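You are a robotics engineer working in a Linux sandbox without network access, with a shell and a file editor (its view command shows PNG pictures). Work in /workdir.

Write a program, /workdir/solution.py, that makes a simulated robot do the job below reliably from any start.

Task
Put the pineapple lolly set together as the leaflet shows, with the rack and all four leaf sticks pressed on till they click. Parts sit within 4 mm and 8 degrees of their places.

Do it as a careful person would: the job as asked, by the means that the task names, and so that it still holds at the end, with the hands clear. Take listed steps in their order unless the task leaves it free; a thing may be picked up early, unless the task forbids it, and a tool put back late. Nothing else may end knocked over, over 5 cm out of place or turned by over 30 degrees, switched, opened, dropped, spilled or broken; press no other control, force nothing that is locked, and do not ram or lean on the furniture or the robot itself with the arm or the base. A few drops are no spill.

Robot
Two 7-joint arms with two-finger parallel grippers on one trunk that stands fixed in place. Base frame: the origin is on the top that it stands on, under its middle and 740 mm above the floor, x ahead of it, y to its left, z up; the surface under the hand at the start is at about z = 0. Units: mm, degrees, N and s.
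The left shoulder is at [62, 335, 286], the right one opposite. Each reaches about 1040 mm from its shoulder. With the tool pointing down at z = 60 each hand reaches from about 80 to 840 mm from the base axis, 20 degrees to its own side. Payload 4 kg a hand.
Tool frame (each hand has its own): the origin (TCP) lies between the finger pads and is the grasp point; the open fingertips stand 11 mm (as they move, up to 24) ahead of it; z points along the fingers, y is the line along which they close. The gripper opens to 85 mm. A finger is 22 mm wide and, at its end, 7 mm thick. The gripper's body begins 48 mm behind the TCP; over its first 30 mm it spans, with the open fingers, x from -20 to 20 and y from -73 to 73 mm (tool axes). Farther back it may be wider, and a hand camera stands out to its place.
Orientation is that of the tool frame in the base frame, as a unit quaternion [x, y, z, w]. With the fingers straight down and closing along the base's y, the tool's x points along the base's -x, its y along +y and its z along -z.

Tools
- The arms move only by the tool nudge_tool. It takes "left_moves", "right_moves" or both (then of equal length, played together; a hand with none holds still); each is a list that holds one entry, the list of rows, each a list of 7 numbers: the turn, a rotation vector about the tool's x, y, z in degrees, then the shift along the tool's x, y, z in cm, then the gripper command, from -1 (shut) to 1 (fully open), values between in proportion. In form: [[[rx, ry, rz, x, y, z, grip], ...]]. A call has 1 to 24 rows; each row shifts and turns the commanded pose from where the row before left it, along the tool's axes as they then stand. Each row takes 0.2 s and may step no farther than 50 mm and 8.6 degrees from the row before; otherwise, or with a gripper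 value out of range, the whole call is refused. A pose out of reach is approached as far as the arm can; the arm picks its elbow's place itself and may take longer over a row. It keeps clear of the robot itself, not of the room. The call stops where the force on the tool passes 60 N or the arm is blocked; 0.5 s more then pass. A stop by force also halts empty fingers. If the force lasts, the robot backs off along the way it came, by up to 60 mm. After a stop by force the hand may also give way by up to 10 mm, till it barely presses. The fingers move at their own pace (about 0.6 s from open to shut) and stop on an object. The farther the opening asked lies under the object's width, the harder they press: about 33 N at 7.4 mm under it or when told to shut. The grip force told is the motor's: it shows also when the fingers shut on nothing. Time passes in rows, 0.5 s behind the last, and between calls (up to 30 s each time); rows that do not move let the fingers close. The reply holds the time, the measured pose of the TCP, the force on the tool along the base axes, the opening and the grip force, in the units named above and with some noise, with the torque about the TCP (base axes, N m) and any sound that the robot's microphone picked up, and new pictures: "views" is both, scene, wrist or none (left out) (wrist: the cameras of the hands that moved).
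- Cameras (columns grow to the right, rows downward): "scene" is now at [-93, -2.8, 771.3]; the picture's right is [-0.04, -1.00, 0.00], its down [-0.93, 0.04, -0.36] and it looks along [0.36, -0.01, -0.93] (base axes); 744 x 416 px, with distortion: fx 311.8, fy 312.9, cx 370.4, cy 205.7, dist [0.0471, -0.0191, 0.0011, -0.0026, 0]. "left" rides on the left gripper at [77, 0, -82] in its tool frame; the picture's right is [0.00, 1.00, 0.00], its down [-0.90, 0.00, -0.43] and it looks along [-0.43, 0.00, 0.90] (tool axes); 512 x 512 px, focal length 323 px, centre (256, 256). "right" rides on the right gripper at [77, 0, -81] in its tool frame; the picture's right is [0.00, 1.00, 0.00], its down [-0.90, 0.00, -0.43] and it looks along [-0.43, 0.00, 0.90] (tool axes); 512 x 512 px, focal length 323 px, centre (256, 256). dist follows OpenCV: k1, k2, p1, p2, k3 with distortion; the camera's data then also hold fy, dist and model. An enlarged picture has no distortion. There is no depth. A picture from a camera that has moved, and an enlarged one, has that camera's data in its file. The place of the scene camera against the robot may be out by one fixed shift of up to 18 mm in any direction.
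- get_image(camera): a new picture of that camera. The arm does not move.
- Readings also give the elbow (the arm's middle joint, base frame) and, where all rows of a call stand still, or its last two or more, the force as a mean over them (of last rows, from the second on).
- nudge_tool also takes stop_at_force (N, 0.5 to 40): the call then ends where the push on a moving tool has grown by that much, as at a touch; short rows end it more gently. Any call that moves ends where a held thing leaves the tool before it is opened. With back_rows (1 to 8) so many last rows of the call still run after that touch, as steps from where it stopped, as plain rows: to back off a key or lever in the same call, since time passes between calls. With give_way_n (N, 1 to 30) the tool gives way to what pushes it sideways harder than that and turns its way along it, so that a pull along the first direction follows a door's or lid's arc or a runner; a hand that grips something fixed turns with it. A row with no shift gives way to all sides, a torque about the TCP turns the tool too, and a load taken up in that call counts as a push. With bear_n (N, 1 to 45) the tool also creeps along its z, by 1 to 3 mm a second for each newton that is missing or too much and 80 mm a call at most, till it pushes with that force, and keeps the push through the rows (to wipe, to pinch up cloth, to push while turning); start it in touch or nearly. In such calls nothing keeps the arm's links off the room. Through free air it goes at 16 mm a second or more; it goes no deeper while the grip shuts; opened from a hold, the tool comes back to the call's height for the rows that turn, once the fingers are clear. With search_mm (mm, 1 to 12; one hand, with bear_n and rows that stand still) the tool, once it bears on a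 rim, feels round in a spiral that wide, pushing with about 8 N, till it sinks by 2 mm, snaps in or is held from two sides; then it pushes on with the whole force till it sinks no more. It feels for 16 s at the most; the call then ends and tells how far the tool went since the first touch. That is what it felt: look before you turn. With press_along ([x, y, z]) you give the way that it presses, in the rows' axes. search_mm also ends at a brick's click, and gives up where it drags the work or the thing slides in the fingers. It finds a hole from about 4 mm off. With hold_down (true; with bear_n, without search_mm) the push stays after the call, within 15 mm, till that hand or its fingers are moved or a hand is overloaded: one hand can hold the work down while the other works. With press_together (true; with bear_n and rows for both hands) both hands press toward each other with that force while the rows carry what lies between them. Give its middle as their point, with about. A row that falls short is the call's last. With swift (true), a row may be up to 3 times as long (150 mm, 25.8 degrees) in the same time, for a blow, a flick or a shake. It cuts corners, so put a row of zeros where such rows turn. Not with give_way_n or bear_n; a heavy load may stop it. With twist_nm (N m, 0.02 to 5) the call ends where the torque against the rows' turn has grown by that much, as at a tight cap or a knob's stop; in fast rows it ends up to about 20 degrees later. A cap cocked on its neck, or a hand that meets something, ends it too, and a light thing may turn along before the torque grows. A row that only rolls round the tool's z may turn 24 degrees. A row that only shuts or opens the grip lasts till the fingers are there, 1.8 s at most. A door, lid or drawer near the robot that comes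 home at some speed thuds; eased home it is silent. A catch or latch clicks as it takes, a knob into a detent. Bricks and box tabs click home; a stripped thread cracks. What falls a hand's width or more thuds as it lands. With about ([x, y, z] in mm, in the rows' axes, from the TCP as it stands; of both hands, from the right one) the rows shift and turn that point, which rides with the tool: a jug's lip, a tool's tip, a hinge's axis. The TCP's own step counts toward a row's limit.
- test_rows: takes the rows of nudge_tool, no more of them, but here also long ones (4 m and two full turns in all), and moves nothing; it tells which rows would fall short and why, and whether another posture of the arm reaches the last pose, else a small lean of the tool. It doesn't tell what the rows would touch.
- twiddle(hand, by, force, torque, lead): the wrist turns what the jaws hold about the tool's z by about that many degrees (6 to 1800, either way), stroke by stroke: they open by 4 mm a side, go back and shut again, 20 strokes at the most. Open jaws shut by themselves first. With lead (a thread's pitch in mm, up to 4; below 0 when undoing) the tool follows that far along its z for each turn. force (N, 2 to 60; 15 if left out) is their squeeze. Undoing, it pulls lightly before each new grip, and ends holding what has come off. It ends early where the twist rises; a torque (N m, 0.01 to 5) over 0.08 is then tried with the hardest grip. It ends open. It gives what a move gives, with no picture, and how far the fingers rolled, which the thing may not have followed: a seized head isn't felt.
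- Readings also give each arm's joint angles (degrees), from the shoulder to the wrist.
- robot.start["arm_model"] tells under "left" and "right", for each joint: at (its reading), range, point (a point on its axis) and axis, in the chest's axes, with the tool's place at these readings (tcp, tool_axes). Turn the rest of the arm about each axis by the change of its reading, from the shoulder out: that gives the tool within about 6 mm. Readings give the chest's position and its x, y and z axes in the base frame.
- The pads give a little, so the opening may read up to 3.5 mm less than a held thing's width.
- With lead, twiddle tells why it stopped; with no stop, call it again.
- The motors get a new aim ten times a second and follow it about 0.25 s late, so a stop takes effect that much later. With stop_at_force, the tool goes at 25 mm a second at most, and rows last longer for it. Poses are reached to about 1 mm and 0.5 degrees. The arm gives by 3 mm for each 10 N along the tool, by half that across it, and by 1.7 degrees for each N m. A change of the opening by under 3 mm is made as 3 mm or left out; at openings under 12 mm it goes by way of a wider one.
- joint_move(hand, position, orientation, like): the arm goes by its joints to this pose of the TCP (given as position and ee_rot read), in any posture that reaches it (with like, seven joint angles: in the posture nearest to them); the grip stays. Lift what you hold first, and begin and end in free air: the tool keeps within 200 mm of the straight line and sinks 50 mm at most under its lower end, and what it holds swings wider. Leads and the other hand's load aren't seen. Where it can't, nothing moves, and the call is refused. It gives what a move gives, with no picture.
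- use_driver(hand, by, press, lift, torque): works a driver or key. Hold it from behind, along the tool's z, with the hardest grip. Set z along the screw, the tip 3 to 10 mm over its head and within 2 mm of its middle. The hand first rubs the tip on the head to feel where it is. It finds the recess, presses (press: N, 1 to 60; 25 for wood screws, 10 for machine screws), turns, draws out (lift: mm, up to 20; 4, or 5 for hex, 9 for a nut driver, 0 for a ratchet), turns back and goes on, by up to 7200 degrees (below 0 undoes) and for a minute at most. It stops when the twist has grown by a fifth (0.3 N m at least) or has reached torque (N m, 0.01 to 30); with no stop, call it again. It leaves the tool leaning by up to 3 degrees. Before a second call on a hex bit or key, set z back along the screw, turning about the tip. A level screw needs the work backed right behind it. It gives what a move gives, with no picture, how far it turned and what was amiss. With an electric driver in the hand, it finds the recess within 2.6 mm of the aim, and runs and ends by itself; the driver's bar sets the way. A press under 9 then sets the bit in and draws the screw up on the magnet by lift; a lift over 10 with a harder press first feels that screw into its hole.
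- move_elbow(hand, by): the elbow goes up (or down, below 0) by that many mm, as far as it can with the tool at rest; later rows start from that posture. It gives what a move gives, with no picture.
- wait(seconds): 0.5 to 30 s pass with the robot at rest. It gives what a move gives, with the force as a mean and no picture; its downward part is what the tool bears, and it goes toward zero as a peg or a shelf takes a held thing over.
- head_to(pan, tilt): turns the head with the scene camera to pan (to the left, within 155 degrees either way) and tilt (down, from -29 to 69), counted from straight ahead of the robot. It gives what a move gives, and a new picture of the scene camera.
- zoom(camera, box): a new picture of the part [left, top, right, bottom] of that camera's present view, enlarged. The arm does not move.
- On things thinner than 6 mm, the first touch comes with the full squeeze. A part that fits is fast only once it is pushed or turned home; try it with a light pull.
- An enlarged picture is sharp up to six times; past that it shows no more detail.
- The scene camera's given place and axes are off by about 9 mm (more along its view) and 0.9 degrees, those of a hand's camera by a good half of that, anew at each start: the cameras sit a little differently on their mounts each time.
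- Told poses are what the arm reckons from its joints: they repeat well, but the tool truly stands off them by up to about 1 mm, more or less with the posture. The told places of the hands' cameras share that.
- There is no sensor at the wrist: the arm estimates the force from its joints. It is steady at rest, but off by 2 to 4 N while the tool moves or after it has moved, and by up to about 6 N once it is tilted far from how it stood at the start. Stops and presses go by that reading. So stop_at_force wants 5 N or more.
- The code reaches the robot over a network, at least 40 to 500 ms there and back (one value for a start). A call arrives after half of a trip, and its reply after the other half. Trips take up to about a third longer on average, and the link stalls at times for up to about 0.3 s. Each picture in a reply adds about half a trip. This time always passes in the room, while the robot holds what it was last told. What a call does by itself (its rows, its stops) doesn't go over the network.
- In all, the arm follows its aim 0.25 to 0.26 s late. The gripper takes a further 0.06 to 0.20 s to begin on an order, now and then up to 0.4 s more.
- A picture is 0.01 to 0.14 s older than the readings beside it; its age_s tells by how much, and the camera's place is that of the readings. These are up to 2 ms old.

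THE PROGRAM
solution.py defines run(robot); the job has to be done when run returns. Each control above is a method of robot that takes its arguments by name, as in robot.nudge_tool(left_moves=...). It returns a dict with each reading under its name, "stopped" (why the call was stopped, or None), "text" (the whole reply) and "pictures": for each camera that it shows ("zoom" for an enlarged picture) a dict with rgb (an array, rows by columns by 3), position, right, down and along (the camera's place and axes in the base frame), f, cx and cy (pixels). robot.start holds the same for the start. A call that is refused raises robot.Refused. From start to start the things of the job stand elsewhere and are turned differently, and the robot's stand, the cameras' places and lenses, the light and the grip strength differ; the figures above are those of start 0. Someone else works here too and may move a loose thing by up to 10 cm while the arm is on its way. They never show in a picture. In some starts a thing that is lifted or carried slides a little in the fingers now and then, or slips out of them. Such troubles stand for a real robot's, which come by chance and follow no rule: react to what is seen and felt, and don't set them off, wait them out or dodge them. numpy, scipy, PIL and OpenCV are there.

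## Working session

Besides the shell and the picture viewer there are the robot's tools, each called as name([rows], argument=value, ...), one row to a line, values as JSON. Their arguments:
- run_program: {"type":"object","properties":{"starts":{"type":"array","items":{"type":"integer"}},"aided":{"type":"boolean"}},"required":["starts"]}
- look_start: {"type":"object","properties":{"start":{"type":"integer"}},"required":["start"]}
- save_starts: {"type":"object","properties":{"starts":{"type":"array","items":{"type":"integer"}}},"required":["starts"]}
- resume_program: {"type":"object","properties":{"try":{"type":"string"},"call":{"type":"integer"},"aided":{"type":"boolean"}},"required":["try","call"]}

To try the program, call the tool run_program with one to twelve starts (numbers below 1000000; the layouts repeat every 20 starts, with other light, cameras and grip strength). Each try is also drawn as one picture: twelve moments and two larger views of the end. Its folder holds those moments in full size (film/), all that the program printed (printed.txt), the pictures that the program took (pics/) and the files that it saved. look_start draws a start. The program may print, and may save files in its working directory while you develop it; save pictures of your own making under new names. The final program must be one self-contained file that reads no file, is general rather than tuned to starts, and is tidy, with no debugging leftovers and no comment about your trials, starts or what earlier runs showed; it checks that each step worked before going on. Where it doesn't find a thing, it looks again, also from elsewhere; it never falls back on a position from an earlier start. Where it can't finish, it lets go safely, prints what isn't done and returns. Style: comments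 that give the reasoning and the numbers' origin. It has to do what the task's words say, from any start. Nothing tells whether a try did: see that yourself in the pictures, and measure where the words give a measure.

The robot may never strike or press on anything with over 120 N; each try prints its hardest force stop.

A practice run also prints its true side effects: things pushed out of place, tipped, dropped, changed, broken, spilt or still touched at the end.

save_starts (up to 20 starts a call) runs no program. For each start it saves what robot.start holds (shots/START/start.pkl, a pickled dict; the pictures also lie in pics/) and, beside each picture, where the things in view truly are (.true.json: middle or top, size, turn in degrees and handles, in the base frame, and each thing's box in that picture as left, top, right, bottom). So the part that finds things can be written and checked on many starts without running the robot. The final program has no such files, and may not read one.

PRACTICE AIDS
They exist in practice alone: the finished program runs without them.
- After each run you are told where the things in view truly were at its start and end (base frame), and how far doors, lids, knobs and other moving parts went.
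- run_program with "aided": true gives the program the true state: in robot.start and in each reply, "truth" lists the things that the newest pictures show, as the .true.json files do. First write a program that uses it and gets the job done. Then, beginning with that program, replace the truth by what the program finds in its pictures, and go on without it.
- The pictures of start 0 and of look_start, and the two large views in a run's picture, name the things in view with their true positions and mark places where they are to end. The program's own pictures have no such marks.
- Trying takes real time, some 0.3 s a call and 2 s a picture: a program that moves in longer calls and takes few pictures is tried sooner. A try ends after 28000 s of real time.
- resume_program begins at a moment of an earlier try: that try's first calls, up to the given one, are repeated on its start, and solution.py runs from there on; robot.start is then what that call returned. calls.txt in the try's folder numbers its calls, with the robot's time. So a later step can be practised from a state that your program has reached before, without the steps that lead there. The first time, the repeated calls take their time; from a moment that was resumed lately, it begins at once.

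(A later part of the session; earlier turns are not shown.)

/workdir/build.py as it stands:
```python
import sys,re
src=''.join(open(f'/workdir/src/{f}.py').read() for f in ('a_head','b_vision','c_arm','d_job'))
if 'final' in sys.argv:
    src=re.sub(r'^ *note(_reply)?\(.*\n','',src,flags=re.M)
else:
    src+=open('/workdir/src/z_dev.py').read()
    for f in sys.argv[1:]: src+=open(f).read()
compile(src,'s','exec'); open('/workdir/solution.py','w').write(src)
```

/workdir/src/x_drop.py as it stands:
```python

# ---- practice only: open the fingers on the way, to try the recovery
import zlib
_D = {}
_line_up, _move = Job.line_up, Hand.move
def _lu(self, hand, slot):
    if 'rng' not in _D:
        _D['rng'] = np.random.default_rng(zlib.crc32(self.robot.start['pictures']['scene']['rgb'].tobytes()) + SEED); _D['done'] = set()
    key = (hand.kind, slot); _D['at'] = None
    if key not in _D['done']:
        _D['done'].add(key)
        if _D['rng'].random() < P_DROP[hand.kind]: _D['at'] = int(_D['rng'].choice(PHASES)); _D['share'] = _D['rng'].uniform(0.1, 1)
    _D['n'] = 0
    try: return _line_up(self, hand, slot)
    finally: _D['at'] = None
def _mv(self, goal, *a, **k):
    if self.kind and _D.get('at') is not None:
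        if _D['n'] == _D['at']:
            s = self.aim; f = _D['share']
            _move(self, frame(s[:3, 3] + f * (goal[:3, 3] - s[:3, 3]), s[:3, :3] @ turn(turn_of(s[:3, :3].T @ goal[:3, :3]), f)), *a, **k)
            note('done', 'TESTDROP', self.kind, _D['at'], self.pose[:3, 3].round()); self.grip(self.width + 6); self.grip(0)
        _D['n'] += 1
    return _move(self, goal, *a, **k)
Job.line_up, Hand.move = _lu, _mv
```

run_program(starts=[1,7,10], aided=true)

```text
start 1: the program ran to its end; ended at 529 s after 315 calls; force stops 0; side effects: none; picture: runs/026_start1/film.png
truly, at the start (base frame, mm): lolly stand middle [288.0, -19.0, 35.0], turned -177.0 degrees; lolly mould middle [173.0, 255.0, 40.0], turned -88.0 degrees; lolly mould middle [177.0, 165.0, 40.0], turned -88.0 degrees; lolly mould middle [180.0, -180.0, 40.0], turned -89.0 degrees; lolly mould middle [182.0, -270.0, 40.0], turned -89.0 degrees; lolly rack middle [307.0, 215.0, 16.0], turned -73.0 degrees; leaf stick middle [360.0, -162.0, 56.0], turned -89.0 degrees; leaf stick middle [362.0, -282.0, 56.0], turned -89.0 degrees; leaf stick middle [282.0, -164.0, 56.0], turned -89.0 degrees; leaf stick middle [284.0, -283.0, 56.0], turned -89.0 degrees; leaflet middle [543.0, 4.0, 133.0], turned -91.0 degrees; baking tray middle [265.0, 213.0, 6.0], turned -88.0 degrees
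truly, at the end (base frame, mm): lolly stand middle [288.0, -19.0, 35.0], turned -177.0 degrees; lolly mould middle [318.0, 15.0, 45.0], turned -74.0 degrees; lolly mould middle [254.0, 12.0, 45.0], turned -91.0 degrees; lolly mould middle [321.0, -51.0, 45.0], turned -109.0 degrees; lolly mould middle [257.0, -54.0, 45.0], turned -36.0 degrees; lolly rack middle [288.0, -19.0, 56.0], turned -87.0 degrees; leaf stick middle [318.0, 15.0, 73.0], turned -66.0 degrees; leaf stick middle [321.0, -51.0, 73.0], turned -50.0 degrees; leaf stick middle [254.0, 12.0, 73.0], turned -52.0 degrees; leaf stick middle [257.0, -54.0, 73.0], turned -2.0 degrees; baking tray middle [272.0, -223.0, 29.0], turned -89.0 degrees; baking tray middle [265.0, 213.0, 6.0], turned -88.0 degrees
#32 done FALSIFY [rack 0] [-16. -57.   0.]
#35 trouble the left arm was stopped in row 6 (left hand): the force on the tool changed by as much as was asked; the commanded pose now lies on the row's line, as far along as the tool got
#98 done FALSIFY [mould 1] [-50. -42.   0.]
#101 trouble the mould does not stay in line with its seat
#158 done FALSIFY [mould 3] [47. -9.  0.]
#161 trouble the mould does not stay in line with its seat
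#198 done FALSIFY [stick 0] [-19. -53.   0.]
#201 trouble the stick does not stay in line with its seat
#256 done FALSIFY [stick 2] [-38.   2.   0.]
#259 trouble the stick does not stay in line with its seat
#314 done True [stick stick stick stick]
real 242 s cpu 8

start 7: the program ran to its end; ended at 531 s after 317 calls; force stops 0; side effects: none; picture: runs/026_start7/film.png
truly, at the start (base frame, mm): lolly stand middle [269.0, -23.0, 35.0], turned -90.0 degrees; lolly mould middle [177.0, 250.0, 40.0], turned -91.0 degrees; lolly mould middle [176.0, 160.0, 40.0], turned -91.0 degrees; lolly mould middle [183.0, -190.0, 40.0], turned -90.0 degrees; lolly mould middle [183.0, -280.0, 40.0], turned -90.0 degrees; lolly rack middle [308.0, 202.0, 16.0], turned -76.0 degrees; leaf stick middle [363.0, -175.0, 56.0], turned -90.0 degrees; leaf stick middle [363.0, -295.0, 56.0], turned -90.0 degrees; leaf stick middle [285.0, -175.0, 56.0], turned -90.0 degrees; leaf stick middle [285.0, -295.0, 56.0], turned -90.0 degrees; leaflet middle [526.0, 85.0, 133.0], turned -91.0 degrees; baking tray middle [266.0, 203.0, 6.0], turned -91.0 degrees; baking tray middle [273.0, -235.0, 29.0], turned -90.0 degrees
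truly, at the end (base frame, mm): lolly stand middle [269.0, -22.0, 35.0], turned -90.0 degrees; lolly mould middle [236.0, 11.0, 45.0], turned -116.0 degrees; lolly mould middle [301.0, 11.0, 45.0], turned -72.0 degrees; lolly mould middle [237.0, -54.0, 45.0], turned -67.0 degrees; lolly mould middle [302.0, -56.0, 45.0], turned -82.0 degrees; lolly rack middle [269.0, -22.0, 56.0], turned -90.0 degrees; leaf stick middle [236.0, 11.0, 73.0], turned -55.0 degrees; leaf stick middle [302.0, -56.0, 73.0], turned -48.0 degrees; leaf stick middle [301.0, 11.0, 73.0], turned -56.0 degrees; leaf stick middle [237.0, -54.0, 73.0], turned 2.0 degrees; baking tray middle [273.0, -235.0, 29.0], turned -90.0 degrees; baking tray middle [266.0, 203.0, 6.0], turned -91.0 degrees; leaflet middle [526.0, 85.0, 133.0], turned -91.0 degrees
#32 done FALSIFY [rack 0] [36.  2.  0.]
#36 trouble the stand is not where it was
#99 done FALSIFY [mould 1] [-44. -27.   0.]
#102 trouble the mould does not stay in line with its seat
#159 done FALSIFY [mould 3] [57. 22.  0.]
#162 trouble the mould does not stay in line with its seat
#199 done FALSIFY [stick 0] [-61.  34.   0.]
#202 trouble the set is not where it was
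#257 done FALSIFY [stick 2] [-45.  17.   0.]
#260 trouble the set is not where it was
#316 done True [stick stick stick stick]
real 235 s cpu 8

start 10: the program ran to its end; ended at 506 s after 319 calls; force stops 0; side effects: none; picture: runs/026_start10/film.png
truly, at the start (base frame, mm): lolly stand middle [225.0, 85.0, 35.0], turned -90.0 degrees; lolly mould middle [183.0, 350.0, 40.0], turned -90.0 degrees; lolly mould middle [183.0, 260.0, 40.0], turned -90.0 degrees; lolly mould middle [178.0, -79.0, 40.0], turned -89.0 degrees; lolly mould middle [180.0, -169.0, 40.0], turned -89.0 degrees; lolly rack middle [315.0, 305.0, 16.0], turned -75.0 degrees; leaf stick middle [358.0, -60.0, 56.0], turned -89.0 degrees; leaf stick middle [361.0, -180.0, 56.0], turned -89.0 degrees; leaf stick middle [280.0, -62.0, 56.0], turned -89.0 degrees; leaf stick middle [283.0, -182.0, 56.0], turned -89.0 degrees; leaflet middle [525.0, 137.0, 133.0], turned -90.0 degrees; baking tray middle [269.0, -122.0, 29.0], turned -89.0 degrees; baking tray middle [273.0, 305.0, 6.0], turned -90.0 degrees
truly, at the end (base frame, mm): lolly stand middle [223.0, 84.0, 35.0], turned -89.0 degrees; lolly mould middle [254.0, 117.0, 45.0], turned -121.0 degrees; lolly mould middle [189.0, 117.0, 45.0], turned -118.0 degrees; lolly mould middle [256.0, 52.0, 45.0], turned -135.0 degrees; lolly mould middle [191.0, 51.0, 45.0], turned -73.0 degrees; lolly rack middle [223.0, 84.0, 56.0], turned -89.0 degrees; leaf stick middle [254.0, 117.0, 73.0], turned -64.0 degrees; leaf stick middle [256.0, 52.0, 73.0], turned -56.0 degrees; leaf stick middle [189.0, 117.0, 73.0], turned -66.0 degrees; leaf stick middle [191.0, 51.0, 73.0], turned -92.0 degrees; baking tray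 middle [273.0, 305.0, 6.0], turned -90.0 degrees; baking tray middle [270.0, -120.0, 29.0], turned -88.0 degrees; leaflet middle [525.0, 137.0, 133.0], turned -90.0 degrees
#32 done FALSIFY [rack 0] [-29.  -3.   0.]
#36 trouble the stand is not where it was
#99 done FALSIFY [mould 1] [-45.  -4.   0.]
#102 trouble the set is not where it was
#159 done FALSIFY [mould 3] [ 8. 40.  0.]
#162 trouble the mould does not stay in line with its seat
#200 done FALSIFY [stick 0] [57.  7.  0.]
#203 trouble the set is not where it was
#258 done FALSIFY [stick 2] [-64. -23.   0.]
#261 trouble the mould for the stick is not open to view
#318 done True [stick stick stick stick]
real 242 s cpu 8
```

```bash
cd /workdir && cat > tmp/cfg.py <<'E'

SEED=2; P_DROP={'rack':.6,'mould':0,'stick':.4}; PHASES=[0,1,1,2,3]
E
python3 build.py tmp/cfg.py src/x_drop.py
```

```text
(no output)
```

run_program(starts=[3,4,6,12,15,18,19], aided=true)

```text
start 3: the program ran to its end; ended at 393 s after 208 calls; force stops 0; side effects: none; picture: runs/027_start3/film.png
truly, at the start (base frame, mm): lolly stand middle [255.0, 165.0, 35.0], turned -90.0 degrees; lolly mould middle [178.0, 418.0, 40.0], turned -90.0 degrees; lolly mould middle [178.0, 328.0, 40.0], turned -90.0 degrees; lolly mould middle [183.0, -40.0, 40.0], turned -90.0 degrees; lolly mould middle [183.0, -130.0, 40.0], turned -90.0 degrees; lolly rack middle [310.0, 373.0, 16.0], turned -75.0 degrees; leaf stick middle [363.0, -25.0, 56.0], turned -90.0 degrees; leaf stick middle [363.0, -145.0, 56.0], turned -90.0 degrees; leaf stick middle [285.0, -25.0, 56.0], turned -90.0 degrees; leaf stick middle [285.0, -145.0, 56.0], turned -90.0 degrees; baking tray middle [268.0, 373.0, 6.0], turned -90.0 degrees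; baking tray middle [273.0, -85.0, 29.0], turned -90.0 degrees; leaflet middle [529.0, 135.0, 133.0], turned -91.0 degrees
truly, at the end (base frame, mm): lolly stand middle [255.0, 167.0, 35.0], turned -91.0 degrees; lolly mould middle [289.0, 198.0, 45.0], turned -158.0 degrees; lolly mould middle [224.0, 200.0, 45.0], turned -112.0 degrees; lolly mould middle [288.0, 133.0, 45.0], turned -153.0 degrees; lolly mould middle [221.0, 136.0, 45.0], turned -78.0 degrees; lolly rack middle [255.0, 167.0, 56.0], turned -91.0 degrees; leaf stick middle [224.0, 200.0, 73.0], turned -63.0 degrees; leaf stick middle [221.0, 136.0, 73.0], turned -50.0 degrees; leaf stick middle [289.0, 198.0, 73.0], turned -78.0 degrees; leaf stick middle [288.0, 133.0, 73.0], turned -54.0 degrees; baking tray middle [268.0, 373.0, 6.0], turned -90.0 degrees; baking tray middle [273.0, -87.0, 29.0], turned -90.0 degrees
#207 done True [stick stick stick stick]
real 176 s cpu 5

start 4: the program ran to its end; ended at 685 s after 315 calls; force stops 0; side effects: none; picture: runs/027_start4/film.png
truly, at the start (base frame, mm): lolly stand middle [318.0, -23.0, 35.0], turned 73.0 degrees; lolly mould middle [183.0, 250.0, 40.0], turned -90.0 degrees; lolly mould middle [183.0, 160.0, 40.0], turned -90.0 degrees; lolly mould middle [174.0, -208.0, 40.0], turned -90.0 degrees; lolly mould middle [173.0, -298.0, 40.0], turned -90.0 degrees; lolly rack middle [315.0, 205.0, 16.0], turned -75.0 degrees; leaf stick middle [354.0, -194.0, 56.0], turned -90.0 degrees; leaf stick middle [353.0, -314.0, 56.0], turned -90.0 degrees; leaf stick middle [276.0, -193.0, 56.0], turned -90.0 degrees; leaf stick middle [275.0, -313.0, 56.0], turned -90.0 degrees; leaflet middle [539.0, -32.0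, 133.0], turned -91.0 degrees; baking tray middle [264.0, -253.0, 29.0], turned -90.0 degrees; baking tray middle [273.0, 205.0, 6.0], turned -90.0 degrees
truly, at the end (base frame, mm): lolly stand middle [318.0, -23.0, 35.0], turned 73.0 degrees; lolly mould middle [296.0, 18.0, 45.0], turned -115.0 degrees; lolly mould middle [359.0, -1.0, 45.0], turned -86.0 degrees; lolly mould middle [278.0, -46.0, 45.0], turned -84.0 degrees; lolly mould middle [341.0, -64.0, 45.0], turned -107.0 degrees; lolly rack middle [318.0, -23.0, 56.0], turned -106.0 degrees; leaf stick middle [359.0, -1.0, 73.0], turned -81.0 degrees; leaf stick middle [341.0, -64.0, 73.0], turned 112.0 degrees; leaf stick middle [296.0, 18.0, 73.0], turned -36.0 degrees; leaf stick middle [278.0, -46.0, 73.0], turned -3.0 degrees; baking tray middle [264.0, -253.0, 29.0], turned -90.0 degrees; baking tray middle [273.0, 205.0, 6.0], turned -90.0 degrees; leaflet middle [539.0, -32.0, 133.0], turned -91.0 degrees
#63 trouble the mould is no longer where it was seen
#178 done TESTDROP stick 3 [359.  -1. 187.]
#182 trouble the stick has left the fingers
#245 done TESTDROP stick 1 [ 349. -236.  227.]
#249 trouble the stick has left the fingers
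#314 done True [stick stick stick stick]
real 283 s cpu 10

start 6: the program ran to its end; ended at 527 s after 283 calls; force stops 0; side effects: none; picture: runs/027_start6/film.png
truly, at the start (base frame, mm): lolly stand middle [195.0, 52.0, 35.0], turned 9.0 degrees; lolly mould middle [223.0, 318.0, 40.0], turned -86.0 degrees; lolly mould middle [229.0, 228.0, 40.0], turned -86.0 degrees; lolly mould middle [233.0, -140.0, 40.0], turned -90.0 degrees; lolly mould middle [233.0, -230.0, 40.0], turned -90.0 degrees; lolly rack middle [358.0, 282.0, 16.0], turned -71.0 degrees; leaf stick middle [413.0, -125.0, 56.0], turned -90.0 degrees; leaf stick middle [413.0, -245.0, 56.0], turned -90.0 degrees; leaf stick middle [335.0, -125.0, 56.0], turned -90.0 degrees; leaf stick middle [335.0, -245.0, 56.0], turned -90.0 degrees; leaflet middle [588.0, 63.0, 133.0], turned -89.0 degrees; baking tray middle [316.0, 279.0, 6.0], turned -86.0 degrees; baking tray middle [323.0, -185.0, 29.0], turned -90.0 degrees
truly, at the end (base frame, mm): lolly stand middle [193.0, 52.0, 35.0], turned 8.0 degrees; lolly mould middle [220.0, 89.0, 45.0], turned -91.0 degrees; lolly mould middle [156.0, 80.0, 45.0], turned -129.0 degrees; lolly mould middle [230.0, 26.0, 45.0], turned -118.0 degrees; lolly mould middle [166.0, 15.0, 45.0], turned -32.0 degrees; lolly rack middle [193.0, 52.0, 56.0], turned -82.0 degrees; leaf stick middle [156.0, 80.0, 73.0], turned -89.0 degrees; leaf stick middle [230.0, 26.0, 73.0], turned -40.0 degrees; leaf stick middle [220.0, 89.0, 73.0], turned -57.0 degrees; leaf stick middle [166.0, 15.0, 73.0], turned 9.0 degrees; baking tray middle [322.0, -187.0, 29.0], turned -90.0 degrees; baking tray middle [316.0, 279.0, 6.0],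 turned -86.0 degrees
#30 done TESTDROP rack 0 [357. 283. 137.]
#33 trouble the rack has left the fingers
#172 done TESTDROP stick 1 [170.  70. 226.]
#176 trouble the stick has left the fingers
#233 done TESTDROP stick 0 [ 334. -248.  169.]
#236 trouble the stick has left the fingers
#282 done True [stick stick stick stick]
real 224 s cpu 7

start 12: the program ran to its end; ended at 564 s after 294 calls; force stops 0; side effects: none; picture: runs/027_start12/film.png
truly, at the start (base frame, mm): lolly stand middle [282.0, -18.0, 35.0], turned 111.0 degrees; lolly mould middle [183.0, 250.0, 40.0], turned -90.0 degrees; lolly mould middle [183.0, 160.0, 40.0], turned -90.0 degrees; lolly mould middle [183.0, -190.0, 40.0], turned -90.0 degrees; lolly mould middle [183.0, -280.0, 40.0], turned -90.0 degrees; lolly rack middle [315.0, 205.0, 16.0], turned -75.0 degrees; leaf stick middle [363.0, -175.0, 56.0], turned -90.0 degrees; leaf stick middle [363.0, -295.0, 56.0], turned -90.0 degrees; leaf stick middle [285.0, -175.0, 56.0], turned -90.0 degrees; leaf stick middle [285.0, -295.0, 56.0], turned -90.0 degrees; leaflet middle [533.0, 65.0, 133.0], turned -87.0 degrees; baking tray middle [273.0, -235.0, 29.0], turned -90.0 degrees; baking tray middle [273.0, 205.0, 6.0], turned -90.0 degrees
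truly, at the end (base frame, mm): lolly stand middle [281.0, -18.0, 35.0], turned 111.0 degrees; lolly mould middle [300.0, 23.0, 45.0], turned -65.0 degrees; lolly mould middle [239.0, 1.0, 45.0], turned -99.0 degrees; lolly mould middle [323.0, -37.0, 45.0], turned -91.0 degrees; lolly mould middle [262.0, -60.0, 45.0], turned -164.0 degrees; lolly rack middle [281.0, -18.0, 56.0], turned -69.0 degrees; leaf stick middle [300.0, 23.0, 73.0], turned -65.0 degrees; leaf stick middle [323.0, -37.0, 73.0], turned -47.0 degrees; leaf stick middle [239.0, 1.0, 73.0], turned -55.0 degrees; leaf stick middle [262.0, -60.0, 73.0], turned -1.0 degrees; baking tray middle [274.0, -235.0, 29.0], turned -90.0 degrees; baking tray middle [273.0, 205.0, 6.0], turned -90.0 degrees; leaflet middle [533.0, 65.0, 133.0], turned -87.0 degrees
#32 done TESTDROP rack 0 [316. 203. 103.]
#35 trouble the rack has left the fingers
#158 done TESTDROP stick 0 [ 365. -174.  143.]
#161 trouble the stick has left the fingers
#207 done TESTDROP stick 3 [237.   1. 212.]
#211 trouble the stick has left the fingers
#293 done True [stick stick stick stick]
real 233 s cpu 8

start 15: the program ran to its end; ended at 527 s after 317 calls; force stops 0; side effects: none; picture: runs/027_start15/film.png
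truly, at the start (base frame, mm): lolly stand middle [282.0, -21.0, 35.0], turned -71.0 degrees; lolly mould middle [183.0, 250.0, 40.0], turned -90.0 degrees; lolly mould middle [183.0, 160.0, 40.0], turned -90.0 degrees; lolly mould middle [179.0, -206.0, 40.0], turned -88.0 degrees; lolly mould middle [181.0, -296.0, 40.0], turned -88.0 degrees; lolly rack middle [315.0, 205.0, 16.0], turned -75.0 degrees; leaf stick middle [358.0, -186.0, 56.0], turned -88.0 degrees; leaf stick middle [362.0, -306.0, 56.0], turned -88.0 degrees; leaf stick middle [280.0, -188.0, 56.0], turned -88.0 degrees; leaf stick middle [284.0, -308.0, 56.0], turned -88.0 degrees; leaflet middle [534.0, -5.0, 133.0], turned -90.0 degrees; baking tray middle [270.0, -249.0, 29.0], turned -88.0 degrees
truly, at the end (base frame, mm): lolly stand middle [283.0, -22.0, 35.0], turned -71.0 degrees; lolly mould middle [303.0, 19.0, 45.0], turned -63.0 degrees; lolly mould middle [242.0, -2.0, 45.0], turned -99.0 degrees; lolly mould middle [323.0, -42.0, 45.0], turned -101.0 degrees; lolly mould middle [263.0, -64.0, 45.0], turned -50.0 degrees; lolly rack middle [283.0, -22.0, 56.0], turned -71.0 degrees; leaf stick middle [303.0, 19.0, 73.0], turned -60.0 degrees; leaf stick middle [323.0, -42.0, 73.0], turned -45.0 degrees; leaf stick middle [242.0, -2.0, 73.0], turned -36.0 degrees; leaf stick middle [263.0, -64.0, 73.0], turned -15.0 degrees; baking tray middle [270.0, -249.0, 29.0], turned -88.0 degrees; baking tray middle [273.0, 205.0, 6.0], turned -90.0 degrees
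#30 trouble the rack is no longer where it was seen
#50 done TESTDROP rack 3 [283. -20. 142.]
#54 trouble the rack has left the fingers
#197 done TESTDROP stick 2 [245.  -1. 227.]
#202 trouble the stick has left the fingers
#266 done TESTDROP stick 1 [264. -70. 227.]
#270 trouble the stick has left the fingers
#316 done True [stick stick stick stick]
real 232 s cpu 9

start 18: the program ran to its end; ended at 520 s after 277 calls; force stops 0; side effects: none; picture: runs/027_start18/film.png
truly, at the start (base frame, mm): lolly stand middle [263.0, 2.0, 35.0], turned -176.0 degrees; lolly mould middle [174.0, 263.0, 40.0], turned -91.0 degrees; lolly mould middle [173.0, 173.0, 40.0], turned -91.0 degrees; lolly mould middle [177.0, -175.0, 40.0], turned -90.0 degrees; lolly mould middle [178.0, -265.0, 40.0], turned -90.0 degrees; lolly rack middle [306.0, 216.0, 16.0], turned -76.0 degrees; leaf stick middle [357.0, -158.0, 56.0], turned -90.0 degrees; leaf stick middle [358.0, -278.0, 56.0], turned -90.0 degrees; leaf stick middle [279.0, -159.0, 56.0], turned -90.0 degrees; leaf stick middle [280.0, -279.0, 56.0], turned -90.0 degrees; leaflet middle [521.0, -64.0, 133.0], turned -90.0 degrees; baking tray middle [267.0, -219.0, 29.0], turned -90.0 degrees
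truly, at the end (base frame, mm): lolly stand middle [262.0, 1.0, 35.0], turned -176.0 degrees; lolly mould middle [293.0, 35.0, 45.0], turned -80.0 degrees; lolly mould middle [226.0, 31.0, 45.0], turned -96.0 degrees; lolly mould middle [297.0, -29.0, 45.0], turned -107.0 degrees; lolly mould middle [231.0, -35.0, 45.0], turned -89.0 degrees; lolly rack middle [262.0, 1.0, 56.0], turned -86.0 degrees; leaf stick middle [226.0, 31.0, 73.0], turned -54.0 degrees; leaf stick middle [231.0, -35.0, 73.0], turned -39.0 degrees; leaf stick middle [293.0, 35.0, 73.0], turned -69.0 degrees; leaf stick middle [297.0, -29.0, 73.0], turned -9.0 degrees; baking tray middle [267.0, -219.0, 29.0], turned -90.0 degrees; baking tray middle [264.0, 217.0, 6.0], turned -91.0 degrees; leaflet middle [521.0, -64.0, 133.0], turned -90.0 degrees
#139 done TESTDROP stick 1 [301.  21. 205.]
#143 trouble the stick has left the fingers
#208 done TESTDROP stick 3 [297. -30. 219.]
#212 trouble the stick has left the fingers
#276 done True [stick stick stick stick]
real 222 s cpu 8

start 19: the program ran to its end; ended at 353 s after 208 calls; force stops 0; side effects: none; picture: runs/027_start19/film.png
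truly, at the start (base frame, mm): lolly stand middle [251.0, 84.0, 35.0], turned -82.0 degrees; lolly mould middle [183.0, 350.0, 40.0], turned -90.0 degrees; lolly mould middle [183.0, 260.0, 40.0], turned -90.0 degrees; lolly mould middle [183.0, -90.0, 40.0], turned -90.0 degrees; lolly mould middle [183.0, -180.0, 40.0], turned -90.0 degrees; lolly rack middle [315.0, 305.0, 16.0], turned -75.0 degrees; leaf stick middle [363.0, -75.0, 56.0], turned -90.0 degrees; leaf stick middle [363.0, -195.0, 56.0], turned -90.0 degrees; leaf stick middle [285.0, -75.0, 56.0], turned -90.0 degrees; leaf stick middle [285.0, -195.0, 56.0], turned -90.0 degrees; leaflet middle [537.0, 87.0, 133.0], turned -91.0 degrees; baking tray middle [273.0, 305.0, 6.0], turned -90.0 degrees; baking tray middle [273.0, -135.0, 29.0], turned -90.0 degrees
truly, at the end (base frame, mm): lolly stand middle [250.0, 82.0, 35.0], turned -83.0 degrees; lolly mould middle [279.0, 119.0, 45.0], turned -126.0 degrees; lolly mould middle [213.0, 111.0, 45.0], turned -115.0 degrees; lolly mould middle [287.0, 54.0, 45.0], turned -138.0 degrees; lolly mould middle [223.0, 46.0, 45.0], turned -59.0 degrees; lolly rack middle [250.0, 82.0, 56.0], turned -83.0 degrees; leaf stick middle [279.0, 119.0, 73.0], turned -66.0 degrees; leaf stick middle [287.0, 54.0, 73.0], turned -55.0 degrees; leaf stick middle [213.0, 111.0, 73.0], turned -69.0 degrees; leaf stick middle [223.0, 46.0, 73.0], turned -25.0 degrees; baking tray middle [273.0, 305.0, 6.0], turned -90.0 degrees; baking tray middle [273.0, -135.0, 29.0], turned -90.0 degrees
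#207 done True [stick stick stick stick]
real 166 s cpu 5
```

```bash
cd /workdir && python3 build.py final && wc -l solution.py && sed -n 1,330p solution.py
```

```text
1532 solution.py
"""Put the pineapple lolly set together: rack onto the stand, four moulds into the rack, a leaf stick onto each.

The head camera finds the parts roughly. A wrist camera then measures each part by fitting its known outline to the
edges in a picture: where it stands, how it sits in the fingers, and where its seat is. Held part and seat are
measured with the same camera, so that most of that camera's error cancels. Presses go by force and are confirmed by
the click. Units are mm, degrees and N; a pose is a 4 x 4 matrix in the base frame unless it says otherwise.
"""
import itertools
from functools import partial

import cv2
import numpy as np
from scipy.ndimage import gaussian_filter1d
from scipy.optimize import least_squares, minimize
from scipy.spatial import cKDTree
from scipy.spatial.transform import Rotation

# The set, as measured in close wrist pictures. A part's origin lies on its axis: in the top face of the stand's foot,
# in the top face of the rack's disc, in the mould's rim, and level with the upper edge of the stick's cap.
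STAND_RADIUS, FOOT_TOP, SHOULDER_TOP, PEG_TOP = 76.0, 9.0, 44.0, 70.0
PEG_HALF, PEG_TOP_HALF, PEG_CHAMFER = 5.0, 3.0, 2.0
RACK_RADIUS, RACK_THICK, HUB_RADIUS, HUB_HEIGHT = 74.9, 5.0, 13.0, 19.0
HOLE_OFFSET, HOLE_RADIUS = 46.0, 21.9  # the four holes lie on the diagonals of the hub's square
RIM_RADIUS, BORE_RADIUS, MOULD_LENGTH = 20.9, 18.0, 72.0
CAP_RADIUS, CAP_THICK, CAP_DOME = 23.0, 2.5, 2.5
CROWN_RADIUS, CROWN_HEIGHT, STEM_LENGTH = 15.0, 38.0, 57.5
HOLDER_RADIUS, HOLDER_TOP, TRAY_FLOOR, TRAY_RIM = 9.0, 58.0, 4.0, 12.0
# The convex turned bodies that they are made of, as (height, radius).
MOULD_BODY = np.array([(0, RIM_RADIUS), (-30, 21.3), (-42, 21.3), (-52, 20.4), (-62, 18.2), (-MOULD_LENGTH, 15.0)])
CAP_BODY = np.array([(CAP_DOME, 15.0), (0, CAP_RADIUS), (-CAP_THICK, CAP_RADIUS), (-8, 16.0)])
STEM_BODY = np.array([(-8, 3.7), (-52, 3.7), (-STEM_LENGTH, 2.0)])
CROWN_BODY = np.array([(CAP_DOME, 10.0), (20, 13.0), (32, 12.0), (CROWN_HEIGHT, 4.0)])
DISC_BODY = np.array([(0, RACK_RADIUS), (-RACK_THICK, RACK_RADIUS)])
HUB_BODY = np.array([(HUB_HEIGHT, HUB_RADIUS), (0, HUB_RADIUS)])
BODIES = {'rack': (DISC_BODY, HUB_BODY), 'mould': (MOULD_BODY,), 'stick': (CAP_BODY, STEM_BODY, CROWN_BODY)}

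# Height of each origin while the part waits on its tray, and once it is in its place.
WAITING = {'stand': FOOT_TOP, 'rack': TRAY_FLOOR + RACK_THICK, 'mould': TRAY_FLOOR + MOULD_LENGTH, 'stick': 65.5}
SEATED = {'rack': SHOULDER_TOP + RACK_THICK, 'mould': FOOT_TOP + MOULD_LENGTH, 'stick': FOOT_TOP + MOULD_LENGTH + CAP_THICK}
# How far each part reaches above and below its origin, and what the jaws read when they have it (hub, rim, crown).
ABOVE = {'rack': HUB_HEIGHT, 'mould': 0.0, 'stick': CROWN_HEIGHT}
BELOW = {'rack': RACK_THICK, 'mould': MOULD_LENGTH, 'stick': STEM_LENGTH}
HALF_WAY = {'rack': 0.0, 'mould': -34.0, 'stick': 3.0}  # the middle of what shows of it
GRIP_WIDTH = {'rack': 26.0, 'mould': 41.0, 'stick': 24.5}

LEAFLET_HALF, LEAFLET_DEPTH, LEAFLET_TOP = 210.0, 190.0, 265.0  # it leans away from the robot, against the wall
TABLE_MIDDLE = np.array([290.0, 50.0, 30.0])  # of the part of the table between the robot and the leaflet
RIGHT_WALL = -500.0  # the nearest that the wall on the right stands: 165 outside the shoulder
# The tallest thing, a seated crown, ends at 124. A shelf at about 740 hangs over the wrist, which rides 310 above
# the TCP and is 45 thick, so the hands travel between these two.
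TALLEST, TRAVEL_HEIGHT, PARK_HEIGHT = 125.0, 200.0, 260.0
WRIST_TO_TCP = 310.0
CAMERA, CAMERA_PITCH = np.array([77.0, 0.0, -82.0]), 25.5  # in the tool frame, and how far it looks toward the fingers

X, Y, Z = np.eye(3)


class Trouble(Exception):
    """A step did not work; the job takes stock and tries it again."""


# ---------------------------------------------------------------- geometry

def turn(axis, degrees):
    return Rotation.from_rotvec(np.asarray(axis) * degrees, degrees=True).as_matrix()


def turn_of(matrix):
    return Rotation.from_matrix(matrix).as_rotvec(degrees=True)


def frame(origin=(0, 0, 0), axes=np.eye(3)):
    pose = np.eye(4)
    pose[:3, :3], pose[:3, 3] = axes, origin
    return pose


def upright(place, height, yaw=0.0):
    return frame([place[0], place[1], height], turn(Z, yaw))


def shifted(pose, by):
    return frame(pose[:3, 3] + by, pose[:3, :3])


def stepped(pose, step):
    """The pose after a shift and a turn (six numbers) along its own axes."""
    return pose @ frame(step[:3], turn(np.asarray(step[3:]), 1.0))


def carry(pose, points):
    return np.asarray(points) @ pose[:3, :3].T + pose[:3, 3]


def inverse(pose):
    return np.linalg.inv(pose)


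def unit(vectors):
    return vectors / np.maximum(np.linalg.norm(vectors, axis=-1, keepdims=True), 1e-9)


def wrapped(degrees, period=360.0):
    return (degrees + period / 2) % period - period / 2


def bearing(vector):
    return np.degrees(np.arctan2(vector[1], vector[0]))


def yaw_of(pose):
    """Taken from the y axis, which stays level when the tool leans."""
    return wrapped(bearing(pose[:2, 1]) - 90)


def tilt_of(pose):
    return np.degrees(np.arccos(np.clip(pose[2, 2], -1, 1)))


def framed(origin, axis, across):
    """The frame whose z is `axis`, with its y as near to `across` as may be."""
    x = unit(np.cross(across, axis))
    return frame(origin, np.column_stack([x, np.cross(axis, x), axis]))


def spun(pose, yaw):
    """A nearly upright pose, turned about its own z to that yaw."""
    return framed(pose[:3, 3], pose[:3, 2], turn(Z, yaw) @ Y)


def apart(a, b):
    """Distance and angle between two poses."""
    return np.linalg.norm(a[:3, 3] - b[:3, 3]), np.linalg.norm(turn_of(a[:3, :3].T @ b[:3, :3]))


def spokes(count):
    angles = np.linspace(0, 2 * np.pi, count, endpoint=False)
    return np.column_stack([np.cos(angles), np.sin(angles), np.zeros(count)])


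def pointing_down(yaw=0.0, lean=0.0):
    """Tool axes with the camera on the side opposite `yaw`; a lean moves the wrist toward `yaw`."""
    return turn(Z, yaw) @ turn(Y, lean) @ np.diag([-1.0, 1.0, -1.0])


HOLES = HOLE_OFFSET * spokes(8)[1::2]


# ---------------------------------------------------------------- seeing

class Picture:
    """A picture without distortion. `mount` (six numbers) corrects the camera's told pose.

    `fingers` are clouds of points, each a convex piece of the gripper, that may hide things.
    """

    def __init__(self, data, mount=np.zeros(6), fingers=()):
        axes = Rotation.from_matrix(np.column_stack([data['right'], data['down'], data['along']])).as_matrix()
        self.told = frame(data['position'], axes)
        self.pose = stepped(self.told, mount)
        self.f = data['f']
        self.centre = np.array([data['cx'], data['cy']]) - 0.5  # array indices count from the first pixel's middle
        rgb = data['rgb'].astype(np.float32)
        red, green, blue = cv2.split(rgb)
        self.size = np.array(red.shape[::-1])
        self.free = ~self.covered(fingers)
        # How much of each part's own colour a pixel has. As a share of its brightness that is about 0.6 on the parts,
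        # in sun or shade, and under 0.25 (yellow, in warm light) or 0.1 on the table and the trays.
        self.level = {'stand': rgb.mean(2), 'rack': np.minimum(green, blue) - red,
                      'mould': np.minimum(red, green) - blue, 'stick': green - np.maximum(red, blue)}
        self.mask = {kind: (self.level[kind] > share * (rgb.max(2) + 8)).astype(np.float32)
                     for kind, share in (('rack', 0.3), ('mould', 0.4), ('stick', 0.24))}

    @property
    def eye(self):
        return self.pose[:3, 3]

    def project(self, points, camera=None):
        local = carry(inverse(self.pose if camera is None else camera), points)
        return self.centre + self.f * local[..., :2] / np.maximum(local[..., 2:], 1.0)

    def pixel_size(self, points):
        return np.maximum((points - self.eye) @ self.pose[:3, 2], 1.0) / self.f

    def shows(self, pixels, margin=0):
        return ((pixels >= margin) & (pixels <= self.size - 1 - margin)).all(-1)

    def reveals(self, points):
        pixels = self.project(points)
        columns, rows = pixels.round().clip(0, self.size - 1).astype(int).T
        return self.shows(pixels, 3) & self.free[rows, columns]

    def ray(self, pixel):
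        return unit(self.pose[:3, :3] @ np.append((np.asarray(pixel) - self.centre) / self.f, 1.0))

    def at_height(self, pixel, height):
        ray = self.ray(pixel)
        return self.eye + ray * (height - self.eye[2]) / ray[2]

    def covered(self, shapes):
        """The pixels that these convex shapes take up."""
        image = np.zeros(self.size[::-1], np.uint8)
        for shape in shapes:
            ahead = shape[(shape - self.eye) @ self.pose[:3, 2] > 10]
            if len(ahead):
                cv2.fillConvexPoly(image, cv2.convexHull((8 * self.project(ahead)).astype(np.int32)), 1, shift=3)
        return image.view(bool)

    def plan_view(self, image, low, high, height, step):
        """The image laid onto a level plane: rows run along x and columns along y, from `low` to `high`."""
        xs, ys = np.meshgrid(np.arange(low[0], high[0], step), np.arange(low[1], high[1], step), indexing='ij')
        return sample(image, self.project(np.dstack([xs, ys, np.full_like(xs, height)])))


def sample(image, pixels):
    """Values at a two-dimensional array of pixels; NaN outside the picture."""
    return cv2.remap(image, pixels.astype(np.float32), None, cv2.INTER_LINEAR, borderValue=np.nan)


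def ring(radius, count, centre=(0, 0, 0), hole=False):
    """Points on a level circle, their tangents, and the directions that lead off the part."""
    out = spokes(count)
    return radius * out + centre, np.cross(Z, out), -out if hole else out


def sharp_arc(eye, radius, count, **where):
    """The part of a top face's round edge whose wall is out of sight; a wall in deep shade blurs the rest."""
    points, tangents, outward = ring(radius, count, **where)
    sharp = ((eye - points) * outward).sum(1) < 0
    return points[sharp], tangents[sharp], outward[sharp]


def body_points(body, count=48):
    return (body[:, 1, None, None] * spokes(count) + body[:, 0, None, None] * Z).reshape(-1, 3)


def part_shapes(kind, pose, margin=0.0):
    """Points round each convex piece of a part, grown by `margin`."""
    grown = [np.vstack([body + [margin, margin], body + [-margin, margin]]) if margin else body for body in BODIES[kind]]
    return [carry(pose, body_points(body, 16)) for body in grown]


def sighted(eye, points):
    """Points as seen from `eye`, on a plane through the origin that faces it."""
    across = np.linalg.svd(eye[None])[2][1:]
    return ((points - eye) @ across.T * (eye @ eye / ((eye - points) @ eye))[:, None]).astype(np.float32)


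def silhouette(eye, body, spacing=1.3, beside=()):
    """Evenly spaced points round a convex body as seen from `eye`, with tangents and outward directions.

    Points that overlap the bodies `beside` it are left out: those have the same colour.
    """
    points = body_points(body)
    corners = points[cv2.convexHull(sighted(eye, points), returnPoints=False)[:, 0]]
    corners = np.vstack([corners, corners[:1]])
    run = np.append(0, np.linalg.norm(np.diff(sighted(eye, corners), axis=0), axis=1).cumsum())
    even = np.column_stack([np.interp(np.arange(0, run[-1], spacing), run, values) for values in corners.T])
    free = np.ones(len(even), bool)
    for other in beside:
        hull = cv2.convexHull(sighted(eye, body_points(other)))
        free &= [cv2.pointPolygonTest(hull, point, True) < -0.7 for point in sighted(eye, even).tolist()]
    return even[free], unit(np.roll(even, -1, 0) - np.roll(even, 1, 0))[free], unit(even - points.mean(0))[free]


def outline(kind, eye, whole):
    """Points, tangents and outward directions of the edges seen from `eye`, all in the part's frame.

    `whole` adds the part's lower end, which a holder or the rack hides when it stands in one.
    """
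    if kind == 'stand':
        pieces = [ring(STAND_RADIUS, 160)]
    elif kind == 'rack':
        pieces = [sharp_arc(eye, RACK_RADIUS, 160)] + [sharp_arc(eye, HOLE_RADIUS, 64, centre=hole, hole=True) for hole in HOLES]
    elif kind == 'mould':
        pieces = [silhouette(eye, MOULD_BODY) if whole else sharp_arc(eye, RIM_RADIUS, 90)]
        if eye[2] > 0.25 * np.linalg.norm(eye):
            pieces.append(ring(BORE_RADIUS, 90, hole=True))
    else:
        pieces = [silhouette(eye, CAP_BODY, beside=(CROWN_BODY, STEM_BODY))]
        if whole:
            pieces.append(silhouette(eye, STEM_BODY, 0.8, beside=(CAP_BODY,)))
    return [np.vstack(column) for column in zip(*pieces)]


def find_edges(picture, kind, pose, reach, whole):
    """For each outline point, the nearest steep fall of the part's colour within `reach` mm across the outline.

    Returns the points that have one (part's frame), those pixels, the directions across, and the count in view.
    """
    local, tangents, outward = outline(kind, carry(inverse(pose), picture.eye), whole)
    in_view = picture.reveals(carry(pose, local))
    local, tangents, outward = local[in_view], tangents[in_view], outward[in_view]
    if len(local) < 10:
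        return local[:0], np.zeros((0, 2)), np.zeros((0, 2)), len(local)
    points = carry(pose, local)
    pixels = picture.project(points)
    across = unit(picture.project(carry(pose, local + 0.1 * tangents)) - pixels)[:, ::-1] * [1, -1]
    across *= np.sign(((picture.project(carry(pose, local + 0.1 * outward)) - pixels) * across).sum(1))[:, None]
    span = max(reach / np.median(picture.pixel_size(points)), 2.0)
    offsets = np.arange(-span - 3, span + 3.1, 0.5)
    profile = sample(picture.level[kind], pixels[:, None] + offsets[None, :, None] * across[:, None])
    fall = np.nan_to_num(-2 * gaussian_filter1d(profile, 1.8, axis=1, order=1, mode='nearest'))
    peaks = np.zeros_like(fall)
    peaks[:, 1:-1] = fall[:, 1:-1] * (fall[:, 1:-1] >= fall[:, 2:]) * (fall[:, 1:-1] > fall[:, :-2])
    peaks *= np.clip(1 - 0.6 * (offsets / span) ** 2, 0, 1) * (abs(offsets) <= span)
    rows, best = np.arange(len(local)), peaks.argmax(1).clip(1, len(offsets) - 2)
    before, peak, after = fall[rows, best - 1], fall[rows, best], fall[rows, best + 1]
    found = offsets[best] + 0.25 * (before - after) / np.minimum(before - 2 * peak + after, -1e-6)
    good = (peaks[rows, best] > 0) & (peak > 2.5)  # grey levels a pixel; grain alone stays under that
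    if kind != 'stand':
        good &= sample(picture.mask[kind], (pixels + (found - 2)[:, None] * across)[None])[0] > 0.5
    return local[good], (pixels + found[:, None] * across)[good], across[good], len(local)


def misfit(picture, pose, edges, camera=None):
    """How far the outline lies from the edges found, in pixels."""
    local, pixels, across = edges[:3]
    return ((picture.project(carry(pose, local), camera) - pixels) * across).sum(1)


def fit(pictures, kind, guess, slack, reaches=(5, 3, 1.5, 1), whole=False):
    """The pose near `guess` whose outline matches the pictures, and the share of the outline that they bear out.

    `slack` tells how far the guess may be out, along and about the part's own axes. Edges far from the outline get no
    weight, so fingers and other parts may hide some of it.
    """
    step, support = np.zeros(6), 0.0
    for reach in reaches:
        pose = stepped(guess, step)
```

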